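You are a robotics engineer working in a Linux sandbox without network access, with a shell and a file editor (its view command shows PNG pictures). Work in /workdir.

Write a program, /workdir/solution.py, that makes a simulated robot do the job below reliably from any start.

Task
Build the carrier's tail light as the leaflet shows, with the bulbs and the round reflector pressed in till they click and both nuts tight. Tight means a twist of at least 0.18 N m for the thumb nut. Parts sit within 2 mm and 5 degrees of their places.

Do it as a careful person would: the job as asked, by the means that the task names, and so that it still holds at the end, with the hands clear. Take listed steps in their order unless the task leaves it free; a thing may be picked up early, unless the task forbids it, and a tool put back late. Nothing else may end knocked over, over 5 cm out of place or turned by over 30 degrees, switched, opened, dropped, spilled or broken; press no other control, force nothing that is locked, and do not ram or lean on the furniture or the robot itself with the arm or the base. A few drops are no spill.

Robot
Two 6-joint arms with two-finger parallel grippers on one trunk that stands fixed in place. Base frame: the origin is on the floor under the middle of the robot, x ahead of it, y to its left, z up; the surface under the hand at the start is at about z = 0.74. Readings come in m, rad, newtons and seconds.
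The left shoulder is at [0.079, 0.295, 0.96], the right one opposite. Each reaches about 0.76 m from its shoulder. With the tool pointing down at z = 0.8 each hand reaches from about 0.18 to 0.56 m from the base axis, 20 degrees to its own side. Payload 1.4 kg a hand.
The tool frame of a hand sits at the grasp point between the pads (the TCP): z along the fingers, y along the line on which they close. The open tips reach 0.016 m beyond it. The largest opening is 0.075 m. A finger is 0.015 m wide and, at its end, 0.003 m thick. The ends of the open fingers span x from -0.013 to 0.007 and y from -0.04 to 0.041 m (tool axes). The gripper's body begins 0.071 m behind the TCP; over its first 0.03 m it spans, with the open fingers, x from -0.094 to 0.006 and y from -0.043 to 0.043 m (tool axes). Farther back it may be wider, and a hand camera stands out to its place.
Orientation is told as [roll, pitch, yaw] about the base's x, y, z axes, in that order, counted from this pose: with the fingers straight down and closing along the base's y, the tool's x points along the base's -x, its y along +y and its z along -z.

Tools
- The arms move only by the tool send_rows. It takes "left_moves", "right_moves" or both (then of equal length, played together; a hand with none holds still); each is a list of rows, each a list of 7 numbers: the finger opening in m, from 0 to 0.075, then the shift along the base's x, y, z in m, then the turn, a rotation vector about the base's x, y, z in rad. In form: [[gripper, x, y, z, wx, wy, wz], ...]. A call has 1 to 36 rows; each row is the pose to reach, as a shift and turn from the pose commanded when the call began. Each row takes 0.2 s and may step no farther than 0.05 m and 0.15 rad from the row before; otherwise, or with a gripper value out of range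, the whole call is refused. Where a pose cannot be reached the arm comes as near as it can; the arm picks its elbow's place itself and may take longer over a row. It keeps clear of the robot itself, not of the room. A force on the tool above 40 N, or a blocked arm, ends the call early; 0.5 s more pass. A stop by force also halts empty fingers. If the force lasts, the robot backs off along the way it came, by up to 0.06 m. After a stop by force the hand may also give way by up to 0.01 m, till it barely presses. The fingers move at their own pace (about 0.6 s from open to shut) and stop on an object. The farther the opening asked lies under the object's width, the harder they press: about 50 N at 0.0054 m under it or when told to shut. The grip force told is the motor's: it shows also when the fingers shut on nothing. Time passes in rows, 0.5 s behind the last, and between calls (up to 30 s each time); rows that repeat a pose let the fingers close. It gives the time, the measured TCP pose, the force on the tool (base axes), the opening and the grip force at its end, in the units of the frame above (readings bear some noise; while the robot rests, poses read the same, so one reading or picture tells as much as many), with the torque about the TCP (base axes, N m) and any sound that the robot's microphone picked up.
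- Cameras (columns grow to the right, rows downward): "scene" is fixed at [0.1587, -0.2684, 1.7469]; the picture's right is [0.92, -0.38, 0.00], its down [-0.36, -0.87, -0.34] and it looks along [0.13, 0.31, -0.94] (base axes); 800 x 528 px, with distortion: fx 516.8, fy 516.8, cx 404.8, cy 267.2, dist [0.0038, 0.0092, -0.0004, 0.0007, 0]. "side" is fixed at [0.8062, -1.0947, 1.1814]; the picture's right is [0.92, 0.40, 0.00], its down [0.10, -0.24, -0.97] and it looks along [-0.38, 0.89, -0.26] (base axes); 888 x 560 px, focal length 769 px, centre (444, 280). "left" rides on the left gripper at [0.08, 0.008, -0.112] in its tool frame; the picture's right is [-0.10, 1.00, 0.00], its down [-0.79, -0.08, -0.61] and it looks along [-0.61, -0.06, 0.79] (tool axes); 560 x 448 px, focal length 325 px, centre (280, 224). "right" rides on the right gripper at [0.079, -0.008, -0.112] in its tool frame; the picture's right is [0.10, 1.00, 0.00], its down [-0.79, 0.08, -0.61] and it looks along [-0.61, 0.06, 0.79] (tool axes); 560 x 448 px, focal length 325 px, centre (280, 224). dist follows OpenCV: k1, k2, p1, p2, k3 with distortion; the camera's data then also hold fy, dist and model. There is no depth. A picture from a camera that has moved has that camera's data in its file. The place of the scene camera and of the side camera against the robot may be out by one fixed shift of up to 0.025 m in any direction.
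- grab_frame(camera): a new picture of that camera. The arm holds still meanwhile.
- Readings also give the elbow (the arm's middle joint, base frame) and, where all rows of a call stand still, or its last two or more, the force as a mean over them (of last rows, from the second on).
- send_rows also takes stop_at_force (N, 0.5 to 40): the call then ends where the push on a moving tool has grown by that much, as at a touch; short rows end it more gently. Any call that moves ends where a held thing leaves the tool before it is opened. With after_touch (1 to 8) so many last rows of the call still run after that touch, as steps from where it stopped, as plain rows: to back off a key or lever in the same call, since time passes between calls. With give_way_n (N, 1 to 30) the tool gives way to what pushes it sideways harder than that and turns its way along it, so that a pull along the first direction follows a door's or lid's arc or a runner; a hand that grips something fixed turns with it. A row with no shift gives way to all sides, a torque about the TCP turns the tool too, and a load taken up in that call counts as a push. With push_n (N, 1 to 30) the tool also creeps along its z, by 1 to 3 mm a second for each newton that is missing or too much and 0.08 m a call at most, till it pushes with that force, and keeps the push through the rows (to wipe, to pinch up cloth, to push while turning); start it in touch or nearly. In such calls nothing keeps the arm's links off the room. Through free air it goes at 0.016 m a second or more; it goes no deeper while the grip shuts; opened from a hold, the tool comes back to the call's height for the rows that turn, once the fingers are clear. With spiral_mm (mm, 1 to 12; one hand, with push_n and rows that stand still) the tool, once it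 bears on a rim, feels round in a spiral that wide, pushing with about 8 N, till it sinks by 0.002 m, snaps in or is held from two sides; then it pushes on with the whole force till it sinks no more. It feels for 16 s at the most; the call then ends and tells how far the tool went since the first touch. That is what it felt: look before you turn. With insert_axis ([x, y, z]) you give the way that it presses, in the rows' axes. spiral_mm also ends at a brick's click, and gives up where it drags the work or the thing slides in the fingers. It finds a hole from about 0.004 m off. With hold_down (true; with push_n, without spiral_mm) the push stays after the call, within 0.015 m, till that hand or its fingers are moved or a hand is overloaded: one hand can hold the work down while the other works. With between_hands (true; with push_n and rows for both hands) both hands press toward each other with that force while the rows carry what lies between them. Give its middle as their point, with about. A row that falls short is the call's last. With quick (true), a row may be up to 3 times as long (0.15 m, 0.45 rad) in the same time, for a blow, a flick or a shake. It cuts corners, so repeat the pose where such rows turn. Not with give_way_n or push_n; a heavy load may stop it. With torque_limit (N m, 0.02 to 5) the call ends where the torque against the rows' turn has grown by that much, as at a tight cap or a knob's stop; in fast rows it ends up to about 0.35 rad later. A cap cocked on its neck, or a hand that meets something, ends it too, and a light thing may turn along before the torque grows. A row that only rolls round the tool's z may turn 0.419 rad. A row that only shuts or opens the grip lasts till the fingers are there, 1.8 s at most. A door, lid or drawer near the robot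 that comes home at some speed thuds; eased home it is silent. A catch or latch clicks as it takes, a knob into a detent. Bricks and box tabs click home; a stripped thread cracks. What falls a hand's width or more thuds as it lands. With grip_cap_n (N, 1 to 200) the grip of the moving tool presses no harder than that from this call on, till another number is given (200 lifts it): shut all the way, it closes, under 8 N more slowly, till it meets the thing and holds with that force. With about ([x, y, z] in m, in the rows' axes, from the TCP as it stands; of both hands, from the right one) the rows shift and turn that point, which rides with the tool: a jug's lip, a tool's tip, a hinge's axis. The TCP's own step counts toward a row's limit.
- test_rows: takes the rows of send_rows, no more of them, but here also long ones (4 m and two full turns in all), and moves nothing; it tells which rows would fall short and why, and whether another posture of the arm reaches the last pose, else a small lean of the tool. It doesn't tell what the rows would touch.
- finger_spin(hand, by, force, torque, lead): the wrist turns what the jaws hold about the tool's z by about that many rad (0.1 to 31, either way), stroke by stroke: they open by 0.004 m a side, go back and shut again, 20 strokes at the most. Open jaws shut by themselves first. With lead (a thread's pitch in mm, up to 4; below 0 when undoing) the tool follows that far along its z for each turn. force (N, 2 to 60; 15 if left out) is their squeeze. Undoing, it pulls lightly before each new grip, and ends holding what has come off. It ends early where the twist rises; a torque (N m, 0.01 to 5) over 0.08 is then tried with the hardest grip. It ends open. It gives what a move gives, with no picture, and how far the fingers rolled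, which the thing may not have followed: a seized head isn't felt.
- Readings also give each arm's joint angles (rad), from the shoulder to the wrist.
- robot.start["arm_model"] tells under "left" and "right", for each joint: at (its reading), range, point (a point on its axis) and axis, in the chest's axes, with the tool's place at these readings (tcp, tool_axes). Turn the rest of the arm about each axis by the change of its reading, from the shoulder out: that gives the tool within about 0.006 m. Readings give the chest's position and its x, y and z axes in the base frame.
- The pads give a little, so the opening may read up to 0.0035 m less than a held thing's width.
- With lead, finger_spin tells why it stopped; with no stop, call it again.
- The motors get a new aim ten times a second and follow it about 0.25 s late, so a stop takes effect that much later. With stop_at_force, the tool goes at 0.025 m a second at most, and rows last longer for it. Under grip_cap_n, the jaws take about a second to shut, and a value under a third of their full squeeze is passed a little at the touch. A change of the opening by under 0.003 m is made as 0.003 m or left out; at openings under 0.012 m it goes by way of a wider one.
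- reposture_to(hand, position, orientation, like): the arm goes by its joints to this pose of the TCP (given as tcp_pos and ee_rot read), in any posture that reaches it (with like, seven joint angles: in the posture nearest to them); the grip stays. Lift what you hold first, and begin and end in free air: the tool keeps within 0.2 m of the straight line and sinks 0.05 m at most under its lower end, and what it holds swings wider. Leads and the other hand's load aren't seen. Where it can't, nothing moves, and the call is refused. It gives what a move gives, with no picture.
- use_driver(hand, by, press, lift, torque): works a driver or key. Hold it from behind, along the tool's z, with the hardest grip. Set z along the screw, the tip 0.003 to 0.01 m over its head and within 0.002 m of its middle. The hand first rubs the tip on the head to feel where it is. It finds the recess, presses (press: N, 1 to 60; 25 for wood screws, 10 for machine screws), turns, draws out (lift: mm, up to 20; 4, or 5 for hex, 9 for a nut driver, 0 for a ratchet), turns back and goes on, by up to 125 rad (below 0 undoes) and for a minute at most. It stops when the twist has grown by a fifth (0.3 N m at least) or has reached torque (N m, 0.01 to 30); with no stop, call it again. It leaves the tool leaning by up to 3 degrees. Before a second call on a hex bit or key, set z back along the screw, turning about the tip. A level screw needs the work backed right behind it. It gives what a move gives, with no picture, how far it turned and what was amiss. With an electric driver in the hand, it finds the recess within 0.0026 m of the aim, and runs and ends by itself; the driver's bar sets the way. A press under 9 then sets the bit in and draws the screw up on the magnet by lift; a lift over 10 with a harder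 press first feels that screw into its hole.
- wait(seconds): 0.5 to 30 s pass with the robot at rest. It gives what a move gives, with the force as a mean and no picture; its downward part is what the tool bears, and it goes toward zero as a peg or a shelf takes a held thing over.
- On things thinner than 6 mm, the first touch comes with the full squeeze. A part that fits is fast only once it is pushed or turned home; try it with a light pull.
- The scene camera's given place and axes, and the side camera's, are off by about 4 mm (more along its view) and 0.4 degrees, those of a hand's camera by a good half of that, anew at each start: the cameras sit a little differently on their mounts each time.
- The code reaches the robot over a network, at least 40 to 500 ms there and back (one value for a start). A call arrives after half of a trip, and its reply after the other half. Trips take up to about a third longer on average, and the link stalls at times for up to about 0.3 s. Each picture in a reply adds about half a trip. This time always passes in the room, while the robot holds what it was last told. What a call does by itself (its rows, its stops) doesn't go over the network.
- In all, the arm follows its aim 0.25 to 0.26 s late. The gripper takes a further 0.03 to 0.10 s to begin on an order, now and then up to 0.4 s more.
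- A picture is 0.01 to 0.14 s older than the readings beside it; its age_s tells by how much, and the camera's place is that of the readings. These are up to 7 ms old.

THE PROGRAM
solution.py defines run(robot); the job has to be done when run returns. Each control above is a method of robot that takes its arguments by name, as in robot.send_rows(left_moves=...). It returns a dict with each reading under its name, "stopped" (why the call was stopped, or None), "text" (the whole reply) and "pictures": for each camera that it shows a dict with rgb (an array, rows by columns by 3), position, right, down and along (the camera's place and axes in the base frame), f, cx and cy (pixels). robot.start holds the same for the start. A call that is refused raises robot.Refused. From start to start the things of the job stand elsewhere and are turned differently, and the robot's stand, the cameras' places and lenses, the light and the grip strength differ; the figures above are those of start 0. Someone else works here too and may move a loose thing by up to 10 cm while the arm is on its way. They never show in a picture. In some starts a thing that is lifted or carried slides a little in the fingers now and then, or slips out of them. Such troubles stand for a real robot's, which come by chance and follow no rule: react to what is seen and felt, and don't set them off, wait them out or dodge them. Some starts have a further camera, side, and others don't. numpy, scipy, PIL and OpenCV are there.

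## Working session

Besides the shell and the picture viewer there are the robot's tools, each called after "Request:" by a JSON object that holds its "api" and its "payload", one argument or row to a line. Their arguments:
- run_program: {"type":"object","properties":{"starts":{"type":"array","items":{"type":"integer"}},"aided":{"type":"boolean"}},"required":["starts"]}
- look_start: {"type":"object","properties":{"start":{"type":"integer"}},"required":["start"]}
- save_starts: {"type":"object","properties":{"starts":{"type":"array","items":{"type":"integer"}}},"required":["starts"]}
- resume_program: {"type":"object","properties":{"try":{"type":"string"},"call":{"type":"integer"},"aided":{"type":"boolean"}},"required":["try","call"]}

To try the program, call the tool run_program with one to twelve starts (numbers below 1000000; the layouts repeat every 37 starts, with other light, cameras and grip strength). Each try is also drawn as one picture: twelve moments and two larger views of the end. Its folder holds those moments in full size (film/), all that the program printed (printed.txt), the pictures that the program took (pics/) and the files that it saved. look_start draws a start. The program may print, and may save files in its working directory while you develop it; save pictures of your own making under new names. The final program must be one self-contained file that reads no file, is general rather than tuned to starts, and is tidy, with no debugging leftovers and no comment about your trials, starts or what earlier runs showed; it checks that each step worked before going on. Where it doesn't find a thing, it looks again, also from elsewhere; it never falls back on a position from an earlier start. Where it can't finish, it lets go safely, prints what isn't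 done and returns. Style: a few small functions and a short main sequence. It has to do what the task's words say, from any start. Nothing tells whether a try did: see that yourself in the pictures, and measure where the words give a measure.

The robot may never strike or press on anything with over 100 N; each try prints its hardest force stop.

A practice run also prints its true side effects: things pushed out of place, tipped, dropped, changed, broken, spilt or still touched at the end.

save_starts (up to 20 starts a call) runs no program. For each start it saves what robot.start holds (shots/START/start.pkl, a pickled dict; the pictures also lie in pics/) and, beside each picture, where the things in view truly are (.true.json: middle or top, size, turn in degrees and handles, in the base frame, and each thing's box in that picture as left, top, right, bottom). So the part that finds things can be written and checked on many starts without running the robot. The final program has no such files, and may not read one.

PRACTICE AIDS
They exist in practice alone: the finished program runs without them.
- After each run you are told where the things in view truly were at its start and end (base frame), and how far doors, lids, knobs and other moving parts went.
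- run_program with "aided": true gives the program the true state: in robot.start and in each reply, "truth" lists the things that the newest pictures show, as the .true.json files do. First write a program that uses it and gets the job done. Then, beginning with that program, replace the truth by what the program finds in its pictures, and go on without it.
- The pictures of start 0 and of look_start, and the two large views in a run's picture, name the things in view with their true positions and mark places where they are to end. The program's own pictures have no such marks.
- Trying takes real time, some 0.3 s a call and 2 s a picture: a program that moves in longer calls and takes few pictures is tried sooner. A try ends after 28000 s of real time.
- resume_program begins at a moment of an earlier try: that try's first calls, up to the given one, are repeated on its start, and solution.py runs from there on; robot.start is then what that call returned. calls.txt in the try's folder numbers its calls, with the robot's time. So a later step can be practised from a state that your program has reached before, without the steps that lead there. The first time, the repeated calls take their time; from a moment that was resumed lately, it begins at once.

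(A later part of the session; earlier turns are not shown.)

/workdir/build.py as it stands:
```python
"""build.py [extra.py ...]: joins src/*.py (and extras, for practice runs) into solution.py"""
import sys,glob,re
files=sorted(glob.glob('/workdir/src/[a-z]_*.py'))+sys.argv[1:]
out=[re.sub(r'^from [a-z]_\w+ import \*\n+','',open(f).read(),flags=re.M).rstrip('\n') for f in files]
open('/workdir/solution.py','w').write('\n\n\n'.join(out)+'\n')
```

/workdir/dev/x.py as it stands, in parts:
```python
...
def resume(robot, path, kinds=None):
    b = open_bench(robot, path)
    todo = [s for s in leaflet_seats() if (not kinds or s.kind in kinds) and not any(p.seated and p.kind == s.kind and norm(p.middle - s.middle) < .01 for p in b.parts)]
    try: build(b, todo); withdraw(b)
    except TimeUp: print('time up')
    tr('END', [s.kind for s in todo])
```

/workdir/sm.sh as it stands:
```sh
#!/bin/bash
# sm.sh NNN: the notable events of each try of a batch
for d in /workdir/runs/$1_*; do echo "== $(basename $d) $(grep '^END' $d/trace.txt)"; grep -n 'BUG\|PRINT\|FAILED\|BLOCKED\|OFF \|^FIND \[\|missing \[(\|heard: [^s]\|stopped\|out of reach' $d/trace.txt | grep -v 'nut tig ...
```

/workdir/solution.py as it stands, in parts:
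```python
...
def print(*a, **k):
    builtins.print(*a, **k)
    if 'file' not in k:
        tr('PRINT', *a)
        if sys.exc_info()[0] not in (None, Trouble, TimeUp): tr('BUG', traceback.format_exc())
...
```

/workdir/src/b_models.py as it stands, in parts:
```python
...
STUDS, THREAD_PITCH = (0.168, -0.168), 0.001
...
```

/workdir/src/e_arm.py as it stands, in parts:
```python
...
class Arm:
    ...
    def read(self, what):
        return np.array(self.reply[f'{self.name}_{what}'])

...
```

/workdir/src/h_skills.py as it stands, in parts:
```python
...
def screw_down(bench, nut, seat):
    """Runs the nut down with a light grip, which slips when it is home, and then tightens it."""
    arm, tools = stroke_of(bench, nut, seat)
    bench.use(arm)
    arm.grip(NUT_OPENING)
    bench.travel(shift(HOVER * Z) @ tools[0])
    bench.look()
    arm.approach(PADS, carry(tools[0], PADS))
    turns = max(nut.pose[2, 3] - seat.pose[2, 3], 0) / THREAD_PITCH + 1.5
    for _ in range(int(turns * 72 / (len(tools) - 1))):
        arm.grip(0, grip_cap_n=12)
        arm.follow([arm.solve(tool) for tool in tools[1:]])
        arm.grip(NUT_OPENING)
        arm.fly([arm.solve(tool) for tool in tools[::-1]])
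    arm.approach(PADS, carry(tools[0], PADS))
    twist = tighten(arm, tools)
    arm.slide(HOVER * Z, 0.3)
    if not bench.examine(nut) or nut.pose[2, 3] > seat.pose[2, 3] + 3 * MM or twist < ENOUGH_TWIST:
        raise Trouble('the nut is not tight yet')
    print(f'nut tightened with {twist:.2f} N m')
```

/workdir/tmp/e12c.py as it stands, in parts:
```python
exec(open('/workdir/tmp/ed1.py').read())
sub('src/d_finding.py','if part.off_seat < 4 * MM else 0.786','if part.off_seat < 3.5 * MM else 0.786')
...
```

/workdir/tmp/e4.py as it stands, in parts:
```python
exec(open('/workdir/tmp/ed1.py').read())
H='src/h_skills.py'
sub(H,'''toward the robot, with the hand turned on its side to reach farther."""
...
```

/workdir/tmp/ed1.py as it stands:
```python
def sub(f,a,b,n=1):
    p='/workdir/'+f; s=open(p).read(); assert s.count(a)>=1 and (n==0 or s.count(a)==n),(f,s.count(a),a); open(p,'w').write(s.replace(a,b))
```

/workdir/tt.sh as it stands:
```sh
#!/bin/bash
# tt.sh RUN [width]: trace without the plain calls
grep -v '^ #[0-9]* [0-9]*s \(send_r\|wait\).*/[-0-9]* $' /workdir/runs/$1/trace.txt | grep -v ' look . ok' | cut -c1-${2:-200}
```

View /workdir/tmp/ends.png

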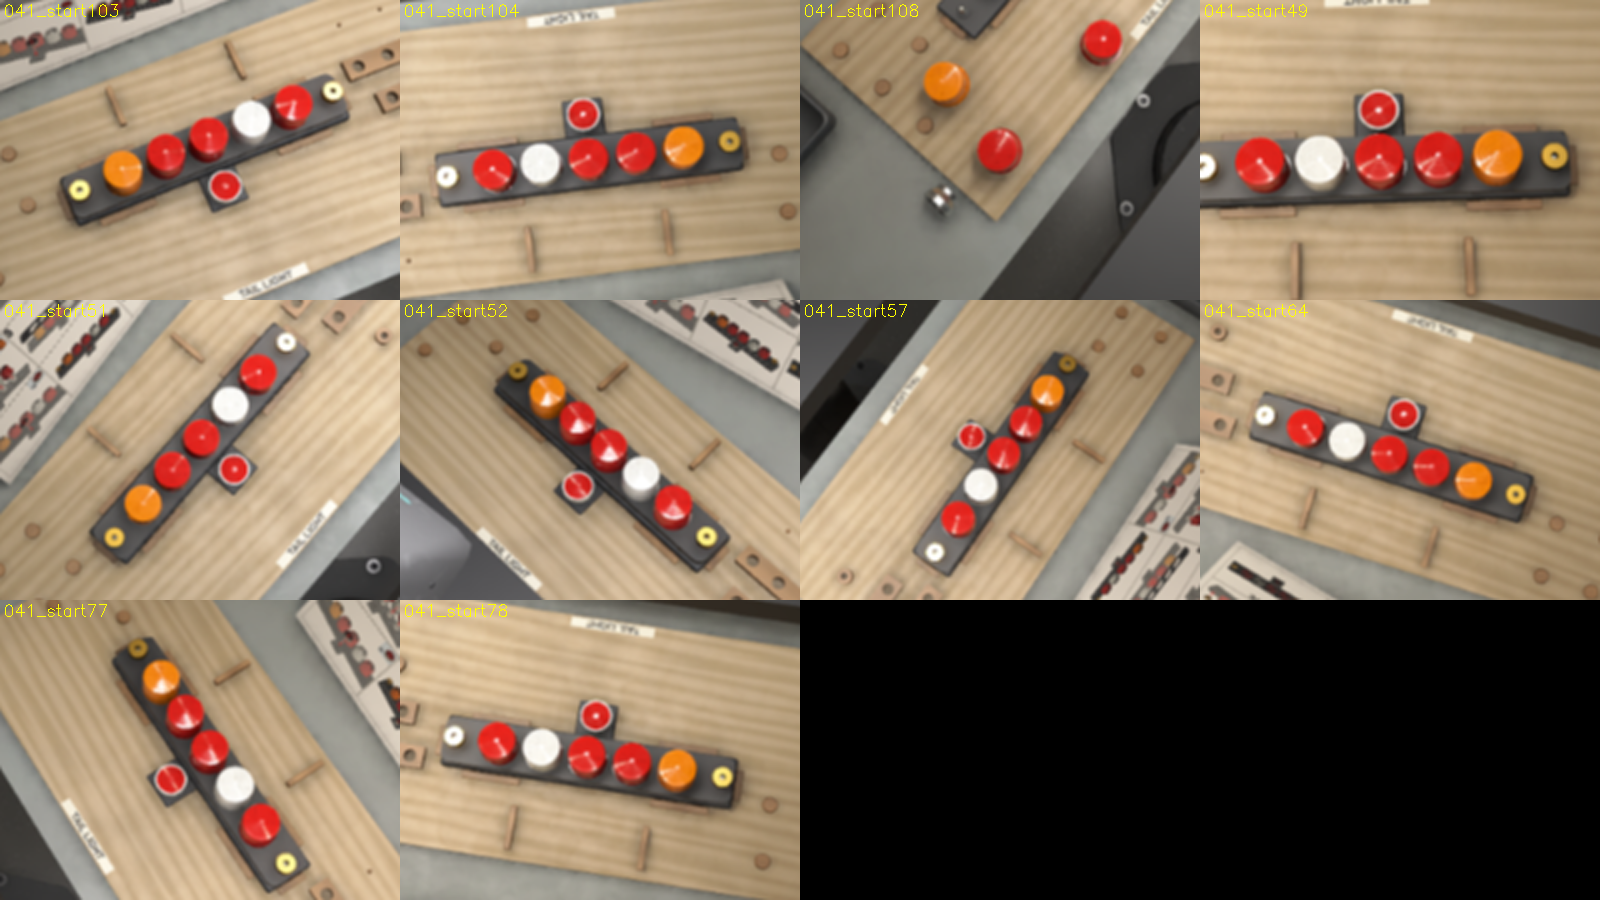

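```bash
cd /workdir && grep -il "crack" runs/0[34]*/trace.txt; grep -h "heard" runs/0[34]*/trace.txt | sed 's/.*heard/heard/' | cut -c1-40 | sort | uniq -c; n=$(grep -n "PRINT trying again: stopped in row 17" runs/041_start103/trace.txt | head -1 | cut -d: -f1); sed -n "$((n-12)),$((n+75))p" runs/041_start103/trace.txt | cut -c1-190 | grep -v " n1 \| look "
```

```text
    215 heard: snap
      6 heard: snap | stops so far: 1
 #1682 2400s send_r l n2 [0.0 0.0 0.0]  tcp[470.8 187.0 800.7] F[ 2.6 -0.1  0.1] T0.07 w32.9/0 
 #1683 2404s send_r l n17 [2.6 -0.7 0.0]  tcp[474.3 187.5 800.8] F[ 2.3 -0.6  2. ] T0.02 w32.9/0 
 #1684 2407s send_r l n2 [0.0 0.0 0.0] {'grip_cap_n': 12} tcp[474.1 186.3 800.8] F[-1.7  1.2  0.3] T-0.05 w24.8/12 
 #1685 2411s send_r l n17 [-2.8 -0.3 -0.0]  tcp[473.0 185.4 801.1] F[ 2.2 -0.5 -0.5] T0.09 w25.2/10 
 #1686 2413s send_r l n2 [0.0 0.0 0.0]  tcp[471.7 185.2 801.0] F[ 3.3 -0.8 -0.6] T0.01 w32.2/0 
 #1687 2417s send_r l n17 [2.8 0.5 -0.1]  tcp[473.6 186.8 799.4] F[-4.8  1.4  1.6] T-0.10 w32.2/0 
 #1688 2418s send_r l n2 [0.0 0.0 0.0] {'grip_cap_n': 12} tcp[474.0 187.2 799.8] F[-2.5  1.5 -0.3] T0.06 w25.2/14 
 #1689 2423s send_r l n17 [-2.6 0.6 0.1]  tcp[474.3 187.0 801.2] F[ 7.5 -2.7 -0.6] T0.12 w25.2/10 
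 #1690 2424s send_r l n2 [0.0 0.0 0.0]  tcp[473.6 186.3 800.8] F[-1.2  0.2 -1.1] T0.06 w32.2/0 
 #1691 2429s send_r l n17 [2.5 -1.2 0.0]  tcp[472.0 186.3 799.7] F[-5.7  2.5 -0.5] T-0.03 w32.2/0 
 #1692 2430s send_r l n2 [0.0 0.0 0.0] {'grip_cap_n': 12} tcp[474.2 186.2 800.3] F[ 0.9 -0.3 -0.3] T0.00 w25.2/12 
 #1693 2435s send_r l n17 [-2.6 0.5 -0.0]  tcp[489.3 179.9 801.3] F[-7.8  2.1 -0.1] T0.07 w0.0/0 stopped in row 17 (left hand): the held thing left the tool; the commanded pose is now the me
PRINT trying again: stopped in row 17 (left hand): the held thing left the tool; the commanded pose is now the measured one
 #1694 2436s send_r l n3 [1.5 -0.3 35.2]  tcp[487.2 181.3 833.0] F[ 3.  -1.  -1.7] T0.01 w0.0/0 
CHECKPOINT 1694 nut1 cpu 169
 #1695 2440s send_r l n14 [-30.5 0.0 9.6]  tcp[457.6 181.2 849.7] F[ 7.8  0.1 -1.1] T0.00 w0.0/0 
 #1696 2441s send_r l n2 [0.0 0.0 0.0]  tcp[455.7 180.7 845.7] F[ 2.7  0.8 -0.7] T-0.04 w74.9/0 
 #1698 2445s send_r l n14 [-24.0 24.0 -14.1]  tcp[434.9 204.2 837.2] F[-6.1  1.5 -0.8] T-0.10 w74.9/0 
   examined nut brass [0.1 167.9 783.5] tilt 0 belief 0.65 moved 6.5 []
 #1700 2449s send_r l n2 [0.0 0.0 0.0]  tcp[434.2 205.3 834.1] F[ 0.2 -0.7  0.5] T0.01 w32.9/0 
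 #1701 2454s send_r l n20 [38.9 -16.4 -8.5]  tcp[472.6 187.8 827.9] F[ 0.3 -0.5  1.7] T-0.01 w32.9/0 
 #1704 2456s send_r l n2 [-3.9 0.8 -13.0]  tcp[471.4 188.8 815.8] F[0.2 0.5 0.9] T0.02 w32.9/0 
 #1708 2460s send_r l n3 [0.5 -0.1 -13.7]  tcp[476.0 186.9 801.7] F[ 0.2 -0.2  1.3] T0.07 w32.9/0 
   approached [0.2 167.0 789.0] miss [0.3 0.2 -1.9]
 #1713 2465s send_r l n2 [0.0 0.0 0.0] {'grip_cap_n': 12} tcp[474.4 188.6 799.1] F[2.6 0.1 0.7] T-0.01 w25.5/8 
 #1714 2470s send_r l n17 [-2.6 -1.3 1.9]  tcp[490.0 181.6 799.4] F[-3.3  0.6 -0.3] T0.01 w5.3/0 stopped in row 17 (left hand): the held thing left the tool; the commanded pose is now the me
PRINT trying again: stopped in row 17 (left hand): the held thing left the tool; the commanded pose is now the measured one
 #1715 2472s send_r l n2 [0.0 0.0 0.0]  tcp[489.8 180.4 798.6] F[ 0.8  0.  -0.6] T0.00 w10.1/0 
 #1716 2474s send_r l n3 [0.9 -0.5 35.2]  tcp[485.7 181.6 830.0] F[ 0.7 -0.1 -0.9] T0.03 w10.1/0 
CHECKPOINT 1716 nut1 cpu 170
 #1717 2477s send_r l n13 [-36.6 14.1 5.1]  tcp[450.8 195.7 842.0] F[ 1.4 -1.6  0.4] T0.06 w10.1/0 
 #1718 2478s send_r l n2 [0.0 0.0 0.0]  tcp[450.4 196.4 841.2] F[0.2 0.5 1. ] T-0.01 w74.9/0 
 #1720 2481s send_r l n7 [36.0 14.0 1.0]  tcp[485.4 208.1 839.2] F[ 3.4 -1.8  0.1] T0.08 w74.9/0 
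   examined nut brass [-0.9 168.1 784.0] tilt 0 belief 0.43 moved 1.1 []
 #1722 2485s send_r l n2 [0.0 0.0 0.0]  tcp[485.2 208.1 839.8] F[ 0.  -0.3 -0.5] T-0.01 w32.9/0 
 #1723 2492s send_r l n34 [-14.8 -18.9 -12.7]  tcp[472.3 189.1 831.6] F[ 0.6 -0.5  1.6] T-0.03 w32.9/0 
 #1726 2495s send_r l n2 [-0.9 0.1 -13.0]  tcp[473.1 189.9 817.9] F[ 5.5 -1.7  0.7] T0.03 w32.9/0 
 #1728 2497s send_r l n2 [-0.1 0.0 -8.1]  tcp[475.3 187.5 810.6] F[ 1.3 -0.4  0.8] T-0.05 w32.9/0 
 #1734 2502s send_r l n2 [1.0 -0.1 -6.4]  tcp[476.1 188.5 805.3] F[-5.5  1.4  0.9] T0.04 w32.9/0 
   approached [0.2 167.0 789.0] miss [0.4 -0.2 -0.6]
 #1740 2509s send_r l n2 [0.0 0.0 0.0] {'grip_cap_n': 12} tcp[474.8 188.8 800.5] F[-2.4 -0.1  0.5] T0.07 w24.8/17 
 #1741 2512s send_r l n13 [-3.1 -3.4 1.6]  tcp[474.8 186.7 800.9] F[-5.6  1.6 -1.2] T0.15 w25.5/12 
 #1742 2514s send_r l n2 [0.0 0.0 0.0]  tcp[475.9 187.5 801.2] F[ 0.3 -0.1  0.2] T-0.02 w32.2/0 
 #1743 2517s send_r l n13 [1.7 1.0 2.2]  tcp[473.8 188.1 801.2] F[ 5.7 -1.1 -1.4] T-0.05 w32.2/0 
 #1744 2519s send_r l n2 [0.0 0.0 0.0] {'grip_cap_n': 12} tcp[473.9 187.9 800.4] F[ 0.3  0.7 -0.8] T-0.01 w24.8/14 
 #1745 2522s send_r l n13 [-1.7 -0.6 -2.4]  tcp[474.6 186.6 801.2] F[-3.6  1.1 -0.6] T0.12 w25.5/12 
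 #1746 2523s send_r l n2 [0.0 0.0 0.0]  tcp[474.8 186.5 801.2] F[-0.5  0.5 -0.1] T0.05 w32.5/0 
 #1747 2527s send_r l n13 [1.7 0.2 2.3]  tcp[472.8 187.2 800.5] F[ 4.2 -0.6 -0.6] T-0.05 w32.5/0 
 #1748 2528s send_r l n2 [0.0 0.0 0.0] {'grip_cap_n': 12} tcp[473.8 187.5 800.2] F[-2.2  1.1 -0.3] T0.00 w24.8/9 
 #1749 2531s send_r l n13 [-1.6 0.3 -2.3]  tcp[475.3 186.8 800.6] F[-3.6  0.4 -0.6] T0.14 w25.5/12 
 #1750 2533s send_r l n2 [0.0 0.0 0.0]  tcp[474.8 187.1 800.8] F[-1.1  0.   0.3] T0.03 w32.2/0 
 #1751 2536s send_r l n13 [1.5 -0.5 2.3]  tcp[473.4 186.9 801.2] F[ 3.2  1.1 -0.4] T-0.09 w32.2/0 
 #1752 2538s send_r l n2 [0.0 0.0 0.0] {'grip_cap_n': 12} tcp[474.1 186.8 800.6] F[0.5 0.2 0. ] T0.10 w24.8/14 
 #1753 2541s send_r l n13 [-1.6 -0.0 -2.3]  tcp[480.8 187.4 801.9] F[ 9.  -1.5 -0.3] T-0.04 w23.4/10 
 #1754 2543s send_r l n2 [0.0 0.0 0.0]  tcp[478.7 187.8 801.5] F[ 1.9 -0.3  0.1] T0.02 w32.5/0 
 #1755 2546s send_r l n13 [1.7 0.5 2.2]  tcp[473.0 187.4 800.1] F[ 9.6 -0.3 -1.5] T-0.09 w32.5/0 
 #1756 2548s send_r l n2 [0.0 0.0 0.0] {'grip_cap_n': 12} tcp[473.4 187.8 799.4] F[-1.2  0.8 -0.2] T-0.03 w24.8/13 
 #1757 2551s send_r l n13 [-1.8 -0.1 -2.2]  tcp[480.8 187.3 800.5] F[ 6.2 -1.   0.1] T0.01 w23.4/9 
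 #1758 2553s send_r l n2 [0.0 0.0 0.0]  tcp[476.9 187.8 799.8] F[ 0.7 -0.2  0.4] T0.04 w32.5/0 
 #1759 2556s send_r l n13 [1.6 -0.1 2.3]  tcp[472.8 187.8 800.9] F[ 5.3 -0.7 -0.7] T-0.03 w32.5/0 
 #1760 2558s send_r l n2 [0.0 0.0 0.0] {'grip_cap_n': 12} tcp[473.8 187.9 801.6] F[-1.   1.6  0.1] T-0.01 w24.8/8 
 #1761 2561s send_r l n13 [-1.7 -0.3 -2.2]  tcp[474.3 186.4 802.1] F[ 1.8 -0.8 -0.7] T0.15 w25.5/12 
```

```bash
cd /workdir && cat > tmp/e12d.py <<'E'
exec(open('/workdir/tmp/ed1.py').read())
sub('src/h_skills.py','''    turns = max(nut.pose[2, 3] - seat.pose[2, 3], 0) / THREAD_PITCH + 1.5
    for _ in range(int(turns * 72 / (len(tools) - 1))):
''','''    turns = max(nut.pose[2, 3] - seat.pose[2, 3], 0) / THREAD_PITCH + 1.5
    rolled_off = turns < 2.5 and nut.mishaps % 2  # as a light grip may from a nut that is home
    for _ in range(0 if rolled_off else int(turns * 72 / (len(tools) - 1))):
''')
E
./py tmp/e12d.py; ls runs/041_start108/ck | sort -n | head -12 | tr '\n' ' '
cat > dev/res.py <<'E'
LIMIT = 2500
def run(robot):
    resume(robot, '/workdir/runs/041_start108/ck/306.pkl', ['cup'])
E
./py build.py dev/log.py dev/x.py dev/res.py && ./py -c "import solution"
```

```text
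109.pkl 160.pkl 165.pkl 201.pkl 206.pkl 258.pkl 263.pkl 301.pkl 306.pkl 435.pkl 456.pkl 484.pkl 
```

Request:
{"api": "resume_program", "payload": {
  "try": "041_start108",
  "call": 306,
  "aided": true
}}

```text
start 108: the program ran to its end; ended at 587 s after 90 calls; force stops 0; side effects: none; picture: runs/042_start108/film.png
truly, at the start (base frame, m): reflector cup middle [0.516, 0.261, 0.76], turned 95.0 degrees; orange lens middle [0.43, 0.218, 0.773], turned 92.0 degrees; reflector cup middle [0.635, 0.218, 0.751], turned 179.0 degrees; red lens middle [0.315, 0.058, 0.773], turned -118.0 degrees; reflector cup middle [0.346, 0.32, 0.757], turned -172.0 degrees; red lens middle [0.308, -0.251, 0.773], turned 8.0 degrees; reflector cup middle [0.432, 0.311, 0.756], turned 64.0 degrees; white lens middle [0.312, -0.129, 0.773], turned -76.0 degrees; reflector cup middle [0.333, -0.044, 0.76], turned -14.0 degrees; red lens middle [0.329, 0.236, 0.773], turned -90.0 degrees; lens bezel middle [0.57, -0.03, 0.763], turned -90.0 degrees; push-fit bulb middle [0.532, -0.248, 0.759], turned -49.0 degrees; push-fit bulb middle [0.571, -0.337, 0.759], turned 101.0 degrees; push-fit bulb middle [0.634, -0.265, 0.749], turned 1.0 degrees; push-fit bulb middle [0.283, -0.184, 0.758], turned 66.0 degrees; push-fit bulb middle [0.378, -0.348, 0.758], turned -54.0 degrees
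truly, at the end (base frame, m): reflector cup middle [0.472, 0.082, 0.78], turned 76.0 degrees; orange lens middle [0.43, 0.218, 0.773], turned 92.0 degrees; reflector cup middle [0.473, -0.031, 0.78], turned 148.0 degrees; red lens middle [0.315, 0.058, 0.773], turned -118.0 degrees; reflector cup middle [0.473, -0.086, 0.78], turned 76.0 degrees; red lens middle [0.308, -0.251, 0.773], turned 8.0 degrees; reflector cup middle [0.473, 0.026, 0.78], turned 13.0 degrees; white lens middle [0.312, -0.129, 0.773], turned -76.0 degrees; reflector cup middle [0.473, -0.142, 0.78], turned -14.0 degrees; red lens middle [0.329, 0.236, 0.773], turned -90.0 degrees; lens bezel middle [0.57, -0.03, 0.763], turned -90.0 degrees; push-fit bulb middle [0.532, -0.248, 0.759], turned -49.0 degrees; push-fit bulb middle [0.571, -0.337, 0.759], turned 101.0 degrees; push-fit bulb middle [0.634, -0.265, 0.749], turned 1.0 degrees; push-fit bulb middle [0.284, -0.184, 0.758], turned 66.0 degrees; push-fit bulb middle [0.378, -0.348, 0.758], turned -54.0 degrees
```

```bash
cd /workdir; ./tt.sh 042_start108 | grep -v " look \|step" | cut -c1-200 | head -40; ./sm.sh 041 150 8 | grep -v "^== .*108" | head -70
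```

```text
CHECKPOINT 306 cup1 cpu 1
FIND False
   examined cup chrome [-126.0 350.1 756.9] tilt 71 belief 0.26 moved 1.0 ['cup[-127.0 350.0 757.0] t76 z[0.729, 0.785]']
FOUND cup[-126.0 350.1 756.9] missing []
   examined cup chrome [-126.7 349.7 757.9] tilt 72 belief 0.30 moved 1.2 ['cup[-127.0 350.0 757.0] t76 z[0.729, 0.785]']
PLAN cup[-126.7 339.2 754.6] ax(-0.2 72.2) chrome -> cup[0.0 -56.0 769.0] ax(0.0 0.0) left cost 1.2 lean -30 width 37 tool z [0.0, -0.67, -0.74]
   hover belief cup 0.33 [-126.6 349.6 757.9]
   approached [-126.6 353.0 757.5] miss [0.1 0.4 0.4]
   in hand cup[7.0 0.1 24.3] ax(-28.6 -0.0) moved [-0.5 0.1 -0.2] belief 0.37  mid [-130.2 348.1 787.5] tilt 71 ['cup[-131.0 349.0 787.0] t76 z[0.759, 0.814]']
   in hand cup[6.9 0.1 24.4] ax(-28.4 -0.1) moved [-0.1 0.0 0.1] belief 0.42  mid [-1.4 -55.4 806.8] tilt 0 ['cup[-1.0 -56.0 807.0] t5 z[0.794, 0.82]']
   approached [0.0 -56.0 784.4] miss [0.4 -0.2 -2.3]
   in hand cup[6.7 0.2 24.3] ax(-28.2 -0.2) moved [-0.1 0.1 -0.1] belief 0.46  mid [0.7 -55.1 793.4] tilt 1 ['cup[1.0 -56.0 793.0] t5 z[0.78, 0.806]']
   touched down from [-0.6 -0.8 2.9] miss [0.1 -1.2 0.2] 
   inserted cup calls 20
CHECKPOINT 389 cup1 cpu 6
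   examined cup chrome [0.2 -56.0 780.6] tilt 1 belief 0.70 moved 0.9 ['cup[0.0 -56.0 780.0] t0 z[0.769, 0.791]']
END []
== 041_start103 END calls 1845 cpu 175 real 2877 MB 365
172:   touched down from [-0.1 -0.3 4.8] miss [-0.0 -0.4 4.0] BLOCKED
262:   in hand cup[14.4 0.3 18.6] ax(-51.2 -0.6) moved [-0.2 -0.0 -0.0] belief 0.24 OFF 3.0 mid [-104.4 -69.2 768.7] tilt 0 ['cup[-102.0 -71.0 768.0] 
572:   in hand bulb[22.7 -0.1 -1.7] ax(-58.5 -0.0) moved [0.4 -0.2 0.4] belief 0.46 OFF 3.0 mid [1.8 -393.1 783.0] tilt 91 ['bulb[4.0 -393.0 781.0] t9
575:   in hand bulb[22.8 -0.2 -1.4] ax(-58.3 0.0) moved [0.1 -0.0 0.3] belief 0.47 OFF 3.2 mid [-101.5 79.3 770.5] tilt 91 ['bulb[-101.0 82.0 769.0] t
670:PRINT trying again: the bulb sits wrong in the hand
2070: #1693 2435s send_r l n17 [-2.6 0.5 -0.0]  tcp[489.3 179.9 801.3] F[-7.8  2.1 -0.1] T0.07 w0.0/0 stopped in row 17 (left hand): the held thing le
2071:PRINT trying again: stopped in row 17 (left hand): the held thing left the tool; the commanded pose is now the measured one
2095: #1714 2470s send_r l n17 [-2.6 -1.3 1.9]  tcp[490.0 181.6 799.4] F[-3.3  0.6 -0.3] T0.01 w5.3/0 stopped in row 17 (left hand): the held thing le
== 041_start104 END calls 1680 cpu 149 real 2544 MB 356
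50:   EXAMINE FAILED bulb white [-186.5 -34.7 760.0] tilt 71 belief 0.27 moved 5.8 []
55:   EXAMINE FAILED bulb white [-184.3 -3.4 755.1] tilt 91 belief 0.26 moved 8.6 []
2049:PRINT the tail light is built
48:   EXAMINE FAILED cup chrome [-126.6 349.8 758.0] tilt 71 belief 0.24 moved 2.4 ['cup[-127.0 350.0 757.0] t76 z[0.729, 0.785]']
53:   EXAMINE FAILED cup chrome [86.1 295.6 765.0] tilt 73 belief 0.12 moved 9.5 []
58:   EXAMINE FAILED cup chrome [91.8 227.1 765.4] tilt 76 belief 0.14 moved 8.8 []
63:   EXAMINE FAILED cup chrome [15.6 233.4 766.0] tilt 23 belief 0.14 moved 6.0 []
106:   EXAMINE FAILED cup chrome [-125.9 350.5 757.1] tilt 70 belief 0.23 moved 0.8 ['cup[-127.0 350.0 757.0] t76 z[0.729, 0.785]']
111:   EXAMINE FAILED cup chrome [84.3 314.3 763.7] tilt 74 belief 0.18 moved 9.5 []
116:   EXAMINE FAILED cup chrome [15.8 234.4 766.0] tilt 24 belief 0.16 moved 2.7 []
117:FOUND lens[-157.9 88.2 773.1] lens[-164.9 -221.0 772.9] lens[-144.1 266.2 772.6] missing [('cup', 'chrome')]
== 041_start49 END calls 1655 cpu 167 real 2863 MB 371
1901: #1535 2407s send_r l n2 [0.0 0.0 0.0]  tcp[424.5 238.6 800.1] F[-0.3  0.9  0.2] T0.04 w32.2/0 left hand out of reach, approached as far as the a
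1902:PRINT trying again: a pose was out of reach
2046:PRINT the tail light is built
== 041_start51 END calls 1621 cpu 146 real 2576 MB 358
360: #291 380s send_r l n1 [0.2 -0.2 -3.3]  tcp[451.4 -207.8 829.0] F[-0.3  0.2 -1.4] T-0.02 w36.6/45 stops so far: 1 | stopped in row 1 (left hand): 
361:PRINT trying again: stopped in row 1 (left hand): the arm was blocked; the commanded pose is now the measured one
368:   in hand cup[9.9 -0.2 17.9] ax(-43.3 0.3) moved [-3.0 0.1 -3.1] belief 0.40 OFF 5.0 mid [-102.9 -139.7 774.7] tilt 1 ['cup[-102.0 -141.0 770.0] 
380:   touched down from [0.5 -1.0 4.3] miss [1.2 -2.1 3.6] BLOCKED
595:   in hand bulb[0.5 0.6 37.5] ax(-1.3 -0.5) moved [-0.7 0.4 -3.1] belief 0.41 OFF 3.1 mid [-93.7 -139.7 799.6] tilt 1 ['bulb[-92.0 -140.0 797.0] t
615:   in hand bulb[0.4 0.4 37.5] ax(-1.6 -0.7) moved [0.0 -0.0 0.0] belief 0.32 OFF 3.3 mid [-0.0 -55.9 801.0] tilt 1 ['bulb[1.0 -55.0 798.0] t1 z[0.
688:   touched down from [0.3 -0.2 3.9] miss [-0.2 -0.8 4.8] BLOCKED
719:   in hand bulb[0.3 -0.4 38.9] ax(0.1 0.2) moved [0.0 -0.3 0.0] belief 0.33 OFF 4.6 mid [-2.0 -1.2 822.1] tilt 0 ['bulb[-1.0 -3.0 818.0] t0 z[0.8,
== 041_start52 END calls 1641 cpu 161 real 2642 MB 373
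45:   EXAMINE FAILED bulb white [-182.4 -37.5 758.6] tilt 73 belief 0.28 moved 2.6 []
83:   in hand cup[-1.1 -0.4 28.5] ax(1.2 0.2) moved [0.1 -0.3 1.8] belief 0.48 OFF 2.7 mid [54.3 302.4 787.6] tilt 1 ['cup[53.0 302.0 790.0] t0 z[0.77
581:   EXAMINE FAILED bulb white [102.2 -320.7 757.7] tilt 89 belief 0.12 moved 15.3 ['bulb[103.0 -284.0 759.0] t90 z[0.746, 0.771]']
582:FIND [115.5 -313.4 759.4]
2014:PRINT the tail light is built
== 041_start57 END calls 1853 cpu 198 real 3456 MB 368
51:   EXAMINE FAILED bulb white [93.9 301.1 766.7] tilt 0 belief 0.08 moved 4.0 []
429:   in hand bulb[-18.3 0.1 34.4] ax(40.9 0.6) moved [0.3 0.4 0.1] belief 0.51 OFF 3.3 mid [-32.2 -379.2 780.7] tilt 90 ['bulb[-29.0 -379.0 780.0] t
432:   in hand bulb[-18.2 0.2 34.6] ax(40.0 0.6) moved [-0.1 0.1 -0.0] belief 0.42 OFF 4.1 mid [-87.7 -173.6 780.1] tilt 0 ['bulb[-88.0 -173.0 776.0] 
447:   touched down from [-0.0 0.2 4.6] miss [-1.1 0.6 3.3] BLOCKED
1884: #1531 2688s send_r r n23 [-377.2 377.0 -16.4]  tcp[615.3 -184.6 915.4] F[-0.1 -0.1 -0.7] T-0.01 w0.0/24 stopped in row 5 (right hand): the held 
1885:PRINT trying again: stopped in row 5 (right hand): the held thing left the tool; the commanded pose is now the measured one
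1887:FIND [197.8 -254.7 889.9]
2263:PRINT the tail light is built
== 041_start64 END calls 1636 cpu 149 real 2783 MB 362
289:   touched down from [-0.8 0.5 5.2] miss [-0.1 0.9 4.5] BLOCKED
529:   in hand bulb[21.6 -0.2 28.8] ax(-55.3 0.1) moved [0.0 -0.0 -0.0] belief 0.00 OFF 3.0 mid [-90.6 179.4 778.4] tilt 0 ['bulb[-92.0 182.0 778.0] t
660:   in hand bulb[-24.1 0.2 26.6] ax(61.3 -0.4) moved [-0.0 0.0 0.0] belief 0.35 OFF 3.5 mid [-101.0 -82.2 781.3] tilt 11 ['bulb[-100.0 -82.0 778.0]
676:   touched down from [0.1 0.2 4.4] miss [0.3 1.0 4.8] BLOCKED
1029:PRINT trying again: the lens is not where it was
1947:PRINT trying again: the reflector is not where it was
2026:PRINT the tail light is built
== 041_start77 END calls 1693 cpu 152 real 2595 MB 361
487:   touched down from [0.1 -0.0 4.8] miss [0.6 0.3 4.0] BLOCKED
574:PRINT trying again: the bulb did not click
822:PRINT trying again: the fingers met something over the bulb
1886: #1540 2040s send_r l n17 [1.6 3.9 0.5]  tcp[491.1 182.3 801.8] F[ 6.9 -2.1 -1.8] T0.01 w2.9/0 stopped in row 17 (left hand): the held thing left
1887:PRINT trying again: stopped in row 17 (left hand): the held thing left the tool; the commanded pose is now the measured one
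1921: #1571 2089s send_r l n17 [1.0 4.0 0.3]  tcp[490.1 180.2 802.3] F[ 1.5  0.4 -0.3] T-0.10 w10.4/0 stopped in row 17 (left hand): the held thing le
1922:PRINT trying again: stopped in row 17 (left hand): the held thing left the tool; the commanded pose is now the measured one
2068:PRINT the tail light is built
== 041_start78 END calls 1647 cpu 164 real 2882 MB 365
783:PRINT trying again: the bulb sits wrong in the hand
2025:PRINT the tail light is built
```

```bash
cd /workdir && ./snap.sh ctx12_b && cat src/a_geometry.py && ./py build.py && cat > tmp/unused.py <<'E'
import ast,collections,re
src=open('/workdir/solution.py').read(); t=ast.parse(src)
names=collections.Counter()
for n in ast.walk(t):
    if isinstance(n,ast.Name) and isinstance(n.ctx,ast.Load): names[n.id]+=1
    if isinstance(n,ast.Attribute) and isinstance(n.ctx,ast.Load): names[n.attr]+=1
for n in ast.walk(t):
    if isinstance(n,(ast.FunctionDef,ast.ClassDef)) and not names[n.name]: print('def',n.name)
    if isinstance(n,ast.Name) and isinstance(n.ctx,ast.Store) and not names[n.id] and n.id!='_': print('var',n.id,n.lineno)
    if isinstance(n,ast.alias) and not names[(n.asname or n.name).split('.')[0]]: print('import',n.name)
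    if isinstance(n,ast.FunctionDef):
        used={m.id for m in ast.walk(n) if isinstance(m,ast.Name) and isinstance(m.ctx,ast.Load)}
        for a in n.args.args:
            if a.arg not in used: print('arg',n.name,a.arg)
        for m in ast.walk(n):
            if isinstance(m,ast.Name) and isinstance(m.ctx,ast.Store) and m.id not in used and m.id!='_': print('local',n.name,m.id)
print(len(src.split('\n')),'lines; longest',max(map(len,src.split('\n'))),'; over 125:',sum(len(l)>125 for l in src.split('\n')))
print(sorted([(n.end_lineno-n.lineno+1,n.name) for n in ast.walk(t) if isinstance(n,ast.FunctionDef)])[-8:])
E
./py tmp/unused.py
```

```text
import itertools
from contextlib import suppress
from copy import copy
from dataclasses import dataclass, field, replace
from functools import cached_property, lru_cache

import cv2
import numpy as np
from scipy import ndimage
from scipy.spatial.transform import Rotation

MM, DEG = 1e-3, np.pi / 180
X, Y, Z = np.eye(3)


# ------------------------------------------------------------------ poses

def norm(v):
    return np.linalg.norm(v, axis=-1)


def unit(v):
    return v / np.maximum(norm(v), 1e-12)[..., None]


def dot(a, b):
    return (a * b).sum(-1)


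def angle(a, b):
    return np.arccos(np.clip(dot(a, b), -1, 1))


def shift(v):
    v = np.asarray(v, float)
    pose = np.tile(np.eye(4), v.shape[:-1] + (1, 1))
    pose[..., :3, 3] = v
    return pose


def turn(axis, by=1.0):
    v = np.multiply.outer(by, axis)
    pose = shift(0 * v)
    pose[..., :3, :3] = Rotation.from_rotvec(v.reshape(-1, 3)).as_matrix().reshape(*v.shape, 3)
    return pose


def frame(origin, axis, toward=X + 0.01 * Y):
    """The pose at origin with its z along axis and its x on the side of toward."""
    y = unit(np.cross(axis, toward + 1e-9 * Y))
    pose = shift(origin)
    pose[:3, :3] = np.c_[np.cross(y, axis), y, axis]
    return pose


def carry(pose, points):
    return points @ np.swapaxes(pose[..., :3, :3], -1, -2) + pose[..., None, :3, 3]


def nudge(pose, step):
    """The pose shifted by step[:3] and turned about its own origin by step[3:]."""
    return shift(pose[:3, 3] + step[:3]) @ turn(step[3:]) @ shift(-pose[:3, 3]) @ pose


def between(a, b):
    """The step that nudges pose a to pose b."""
    return np.r_[b[:3, 3] - a[:3, 3], Rotation.from_matrix(b[:3, :3] @ a[:3, :3].T).as_rotvec()]


inverse = np.linalg.inv
DOWN = turn(Y, np.pi)


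# ------------------------------------------------------------------ arm kinematics
# Joints: heading, upper arm's elevation, elbow bend, wrist bend, side swing, roll.

SIDES = {'left': 1, 'right': -1}
SHOULDER = np.array([0.06, 0.3, 0.96])
STEP, UPPER, FORE, DROP = 0.02, 0.264, 0.2522, 0.074
WRIST = np.array([-0.0439, 0, -0.1662])
JOINT_AXES = np.array([Z, -Y, Y, -Y, X, Z])
JOINT_MIN = np.array([-2.0, -0.45, 0.12, -0.17, -1.5, -2.05])
JOINT_MAX = np.array([2.0, 2.6, 2.75, 2.8, 1.5, 2.05])
# The robot keeps each hand, taken as these balls (x, y, z, radius), clear of its trunk and of that arm.
HAND_BULK = np.array([(x, side * y, z, radius) for side in (1, -1) for x, y, z, radius in (
    (-1, 38, 4, 17), (-15, 37, -43, 35), (-11, 41, -63, 35), (-76, 46, -67, 30), (-44, 10, -170, 54), (78, 6, -130, 31))]) * MM
TRUNK_CORNER, ARM_RADIUS = np.array([0.152, 0.426, 0.855]), 0.038


def links(q, side):
    """The poses of the six links and, last, of the tool."""
    offsets = [SHOULDER * [1, side, 1], STEP * X, UPPER * X, FORE * X, -DROP * Z, 0 * Z]
    local = np.moveaxis(shift(offsets) @ turn(JOINT_AXES * q[..., None]), -3, 0)
    return np.array(list(itertools.accumulate([*local, DOWN @ shift(-WRIST)], np.matmul)))


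def joints(tool, side):
    """The joint angles for tool poses; the elbow's bend is zero for those out of reach."""
    x, y, z = (tool[..., :3, k] for k in range(3))
    wrist = tool[..., :3, 3] + tool[..., :3, :3] @ WRIST - SHOULDER * [1, side, 1]
    heading = np.arctan2(wrist[..., 1], wrist[..., 0])
    c, s = np.cos(heading), np.sin(heading)
    lean = np.arctan2(c * z[..., 0] + s * z[..., 1], -z[..., 2])
    swing = np.arcsin(np.clip(c * z[..., 1] - s * z[..., 0], -1, 1))
    ahead = np.stack([np.cos(lean) * c, np.cos(lean) * s, np.sin(lean)], -1)
    roll = np.arctan2(-dot(y, ahead), -dot(x, ahead))
    out = norm(wrist[..., :2]) - STEP - DROP * np.sin(lean)
    up = wrist[..., 2] + DROP * np.cos(lean)
    bend = np.arccos(np.clip((out ** 2 + up ** 2 - UPPER ** 2 - FORE ** 2) / (2 * UPPER * FORE), -1, 1))
    rise = np.arctan2(up, out) + np.arctan2(FORE * np.sin(bend), UPPER + FORE * np.cos(bend))
    return np.stack([heading, rise, bend, lean - rise + bend, swing, roll], -1)


def body_gap(q, side):
    """How far the hand is from the robot's trunk, shoulder and upper arm."""
    poses = links(q, side)
    points, (column, shoulder, elbow) = carry(poses[6], HAND_BULK[:, :3]), poses[:3, ..., None, :3, 3]
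    gaps = norm(np.maximum(points * [1, side, 1] - TRUNK_CORNER, 0))
    for start, run in ((column, -0.16 * Z), (shoulder, elbow - shoulder)):
        along = np.clip(dot(points - start, run) / dot(run, run), 0, 1)
        gaps = np.minimum(gaps, norm(points - start - along[..., None] * run) - ARM_RADIUS)
    return (gaps - HAND_BULK[:, 3]).min(-1)
import field
import ndimage
def __init__
def __init__
arg sample self
def __init__
def __init__
arg home self
1813 lines; longest 127 ; over 125: 3
[(21, 'screw_down'), (22, 'fixture'), (22, 'promise'), (23, 'take'), (25, 'look_at'), (26, 'travel'), (30, 'look'), (32, 'outline')]
```

```bash
cd /workdir && cat > tmp/e12e.py <<'E'
exec(open('/workdir/tmp/ed1.py').read())
sub('src/a_geometry.py','dataclass, field, replace','dataclass, replace')
sub('src/a_geometry.py','from scipy import ndimage\n','')
E
./py tmp/e12e.py; ./py build.py dev/log.py dev/x.py && ./py -c "import solution" && ./snap.sh ctx12_c; df -h /workdir | tail -1
```

```text
/dev/vda        252G  8.1G   74G  10% /
```

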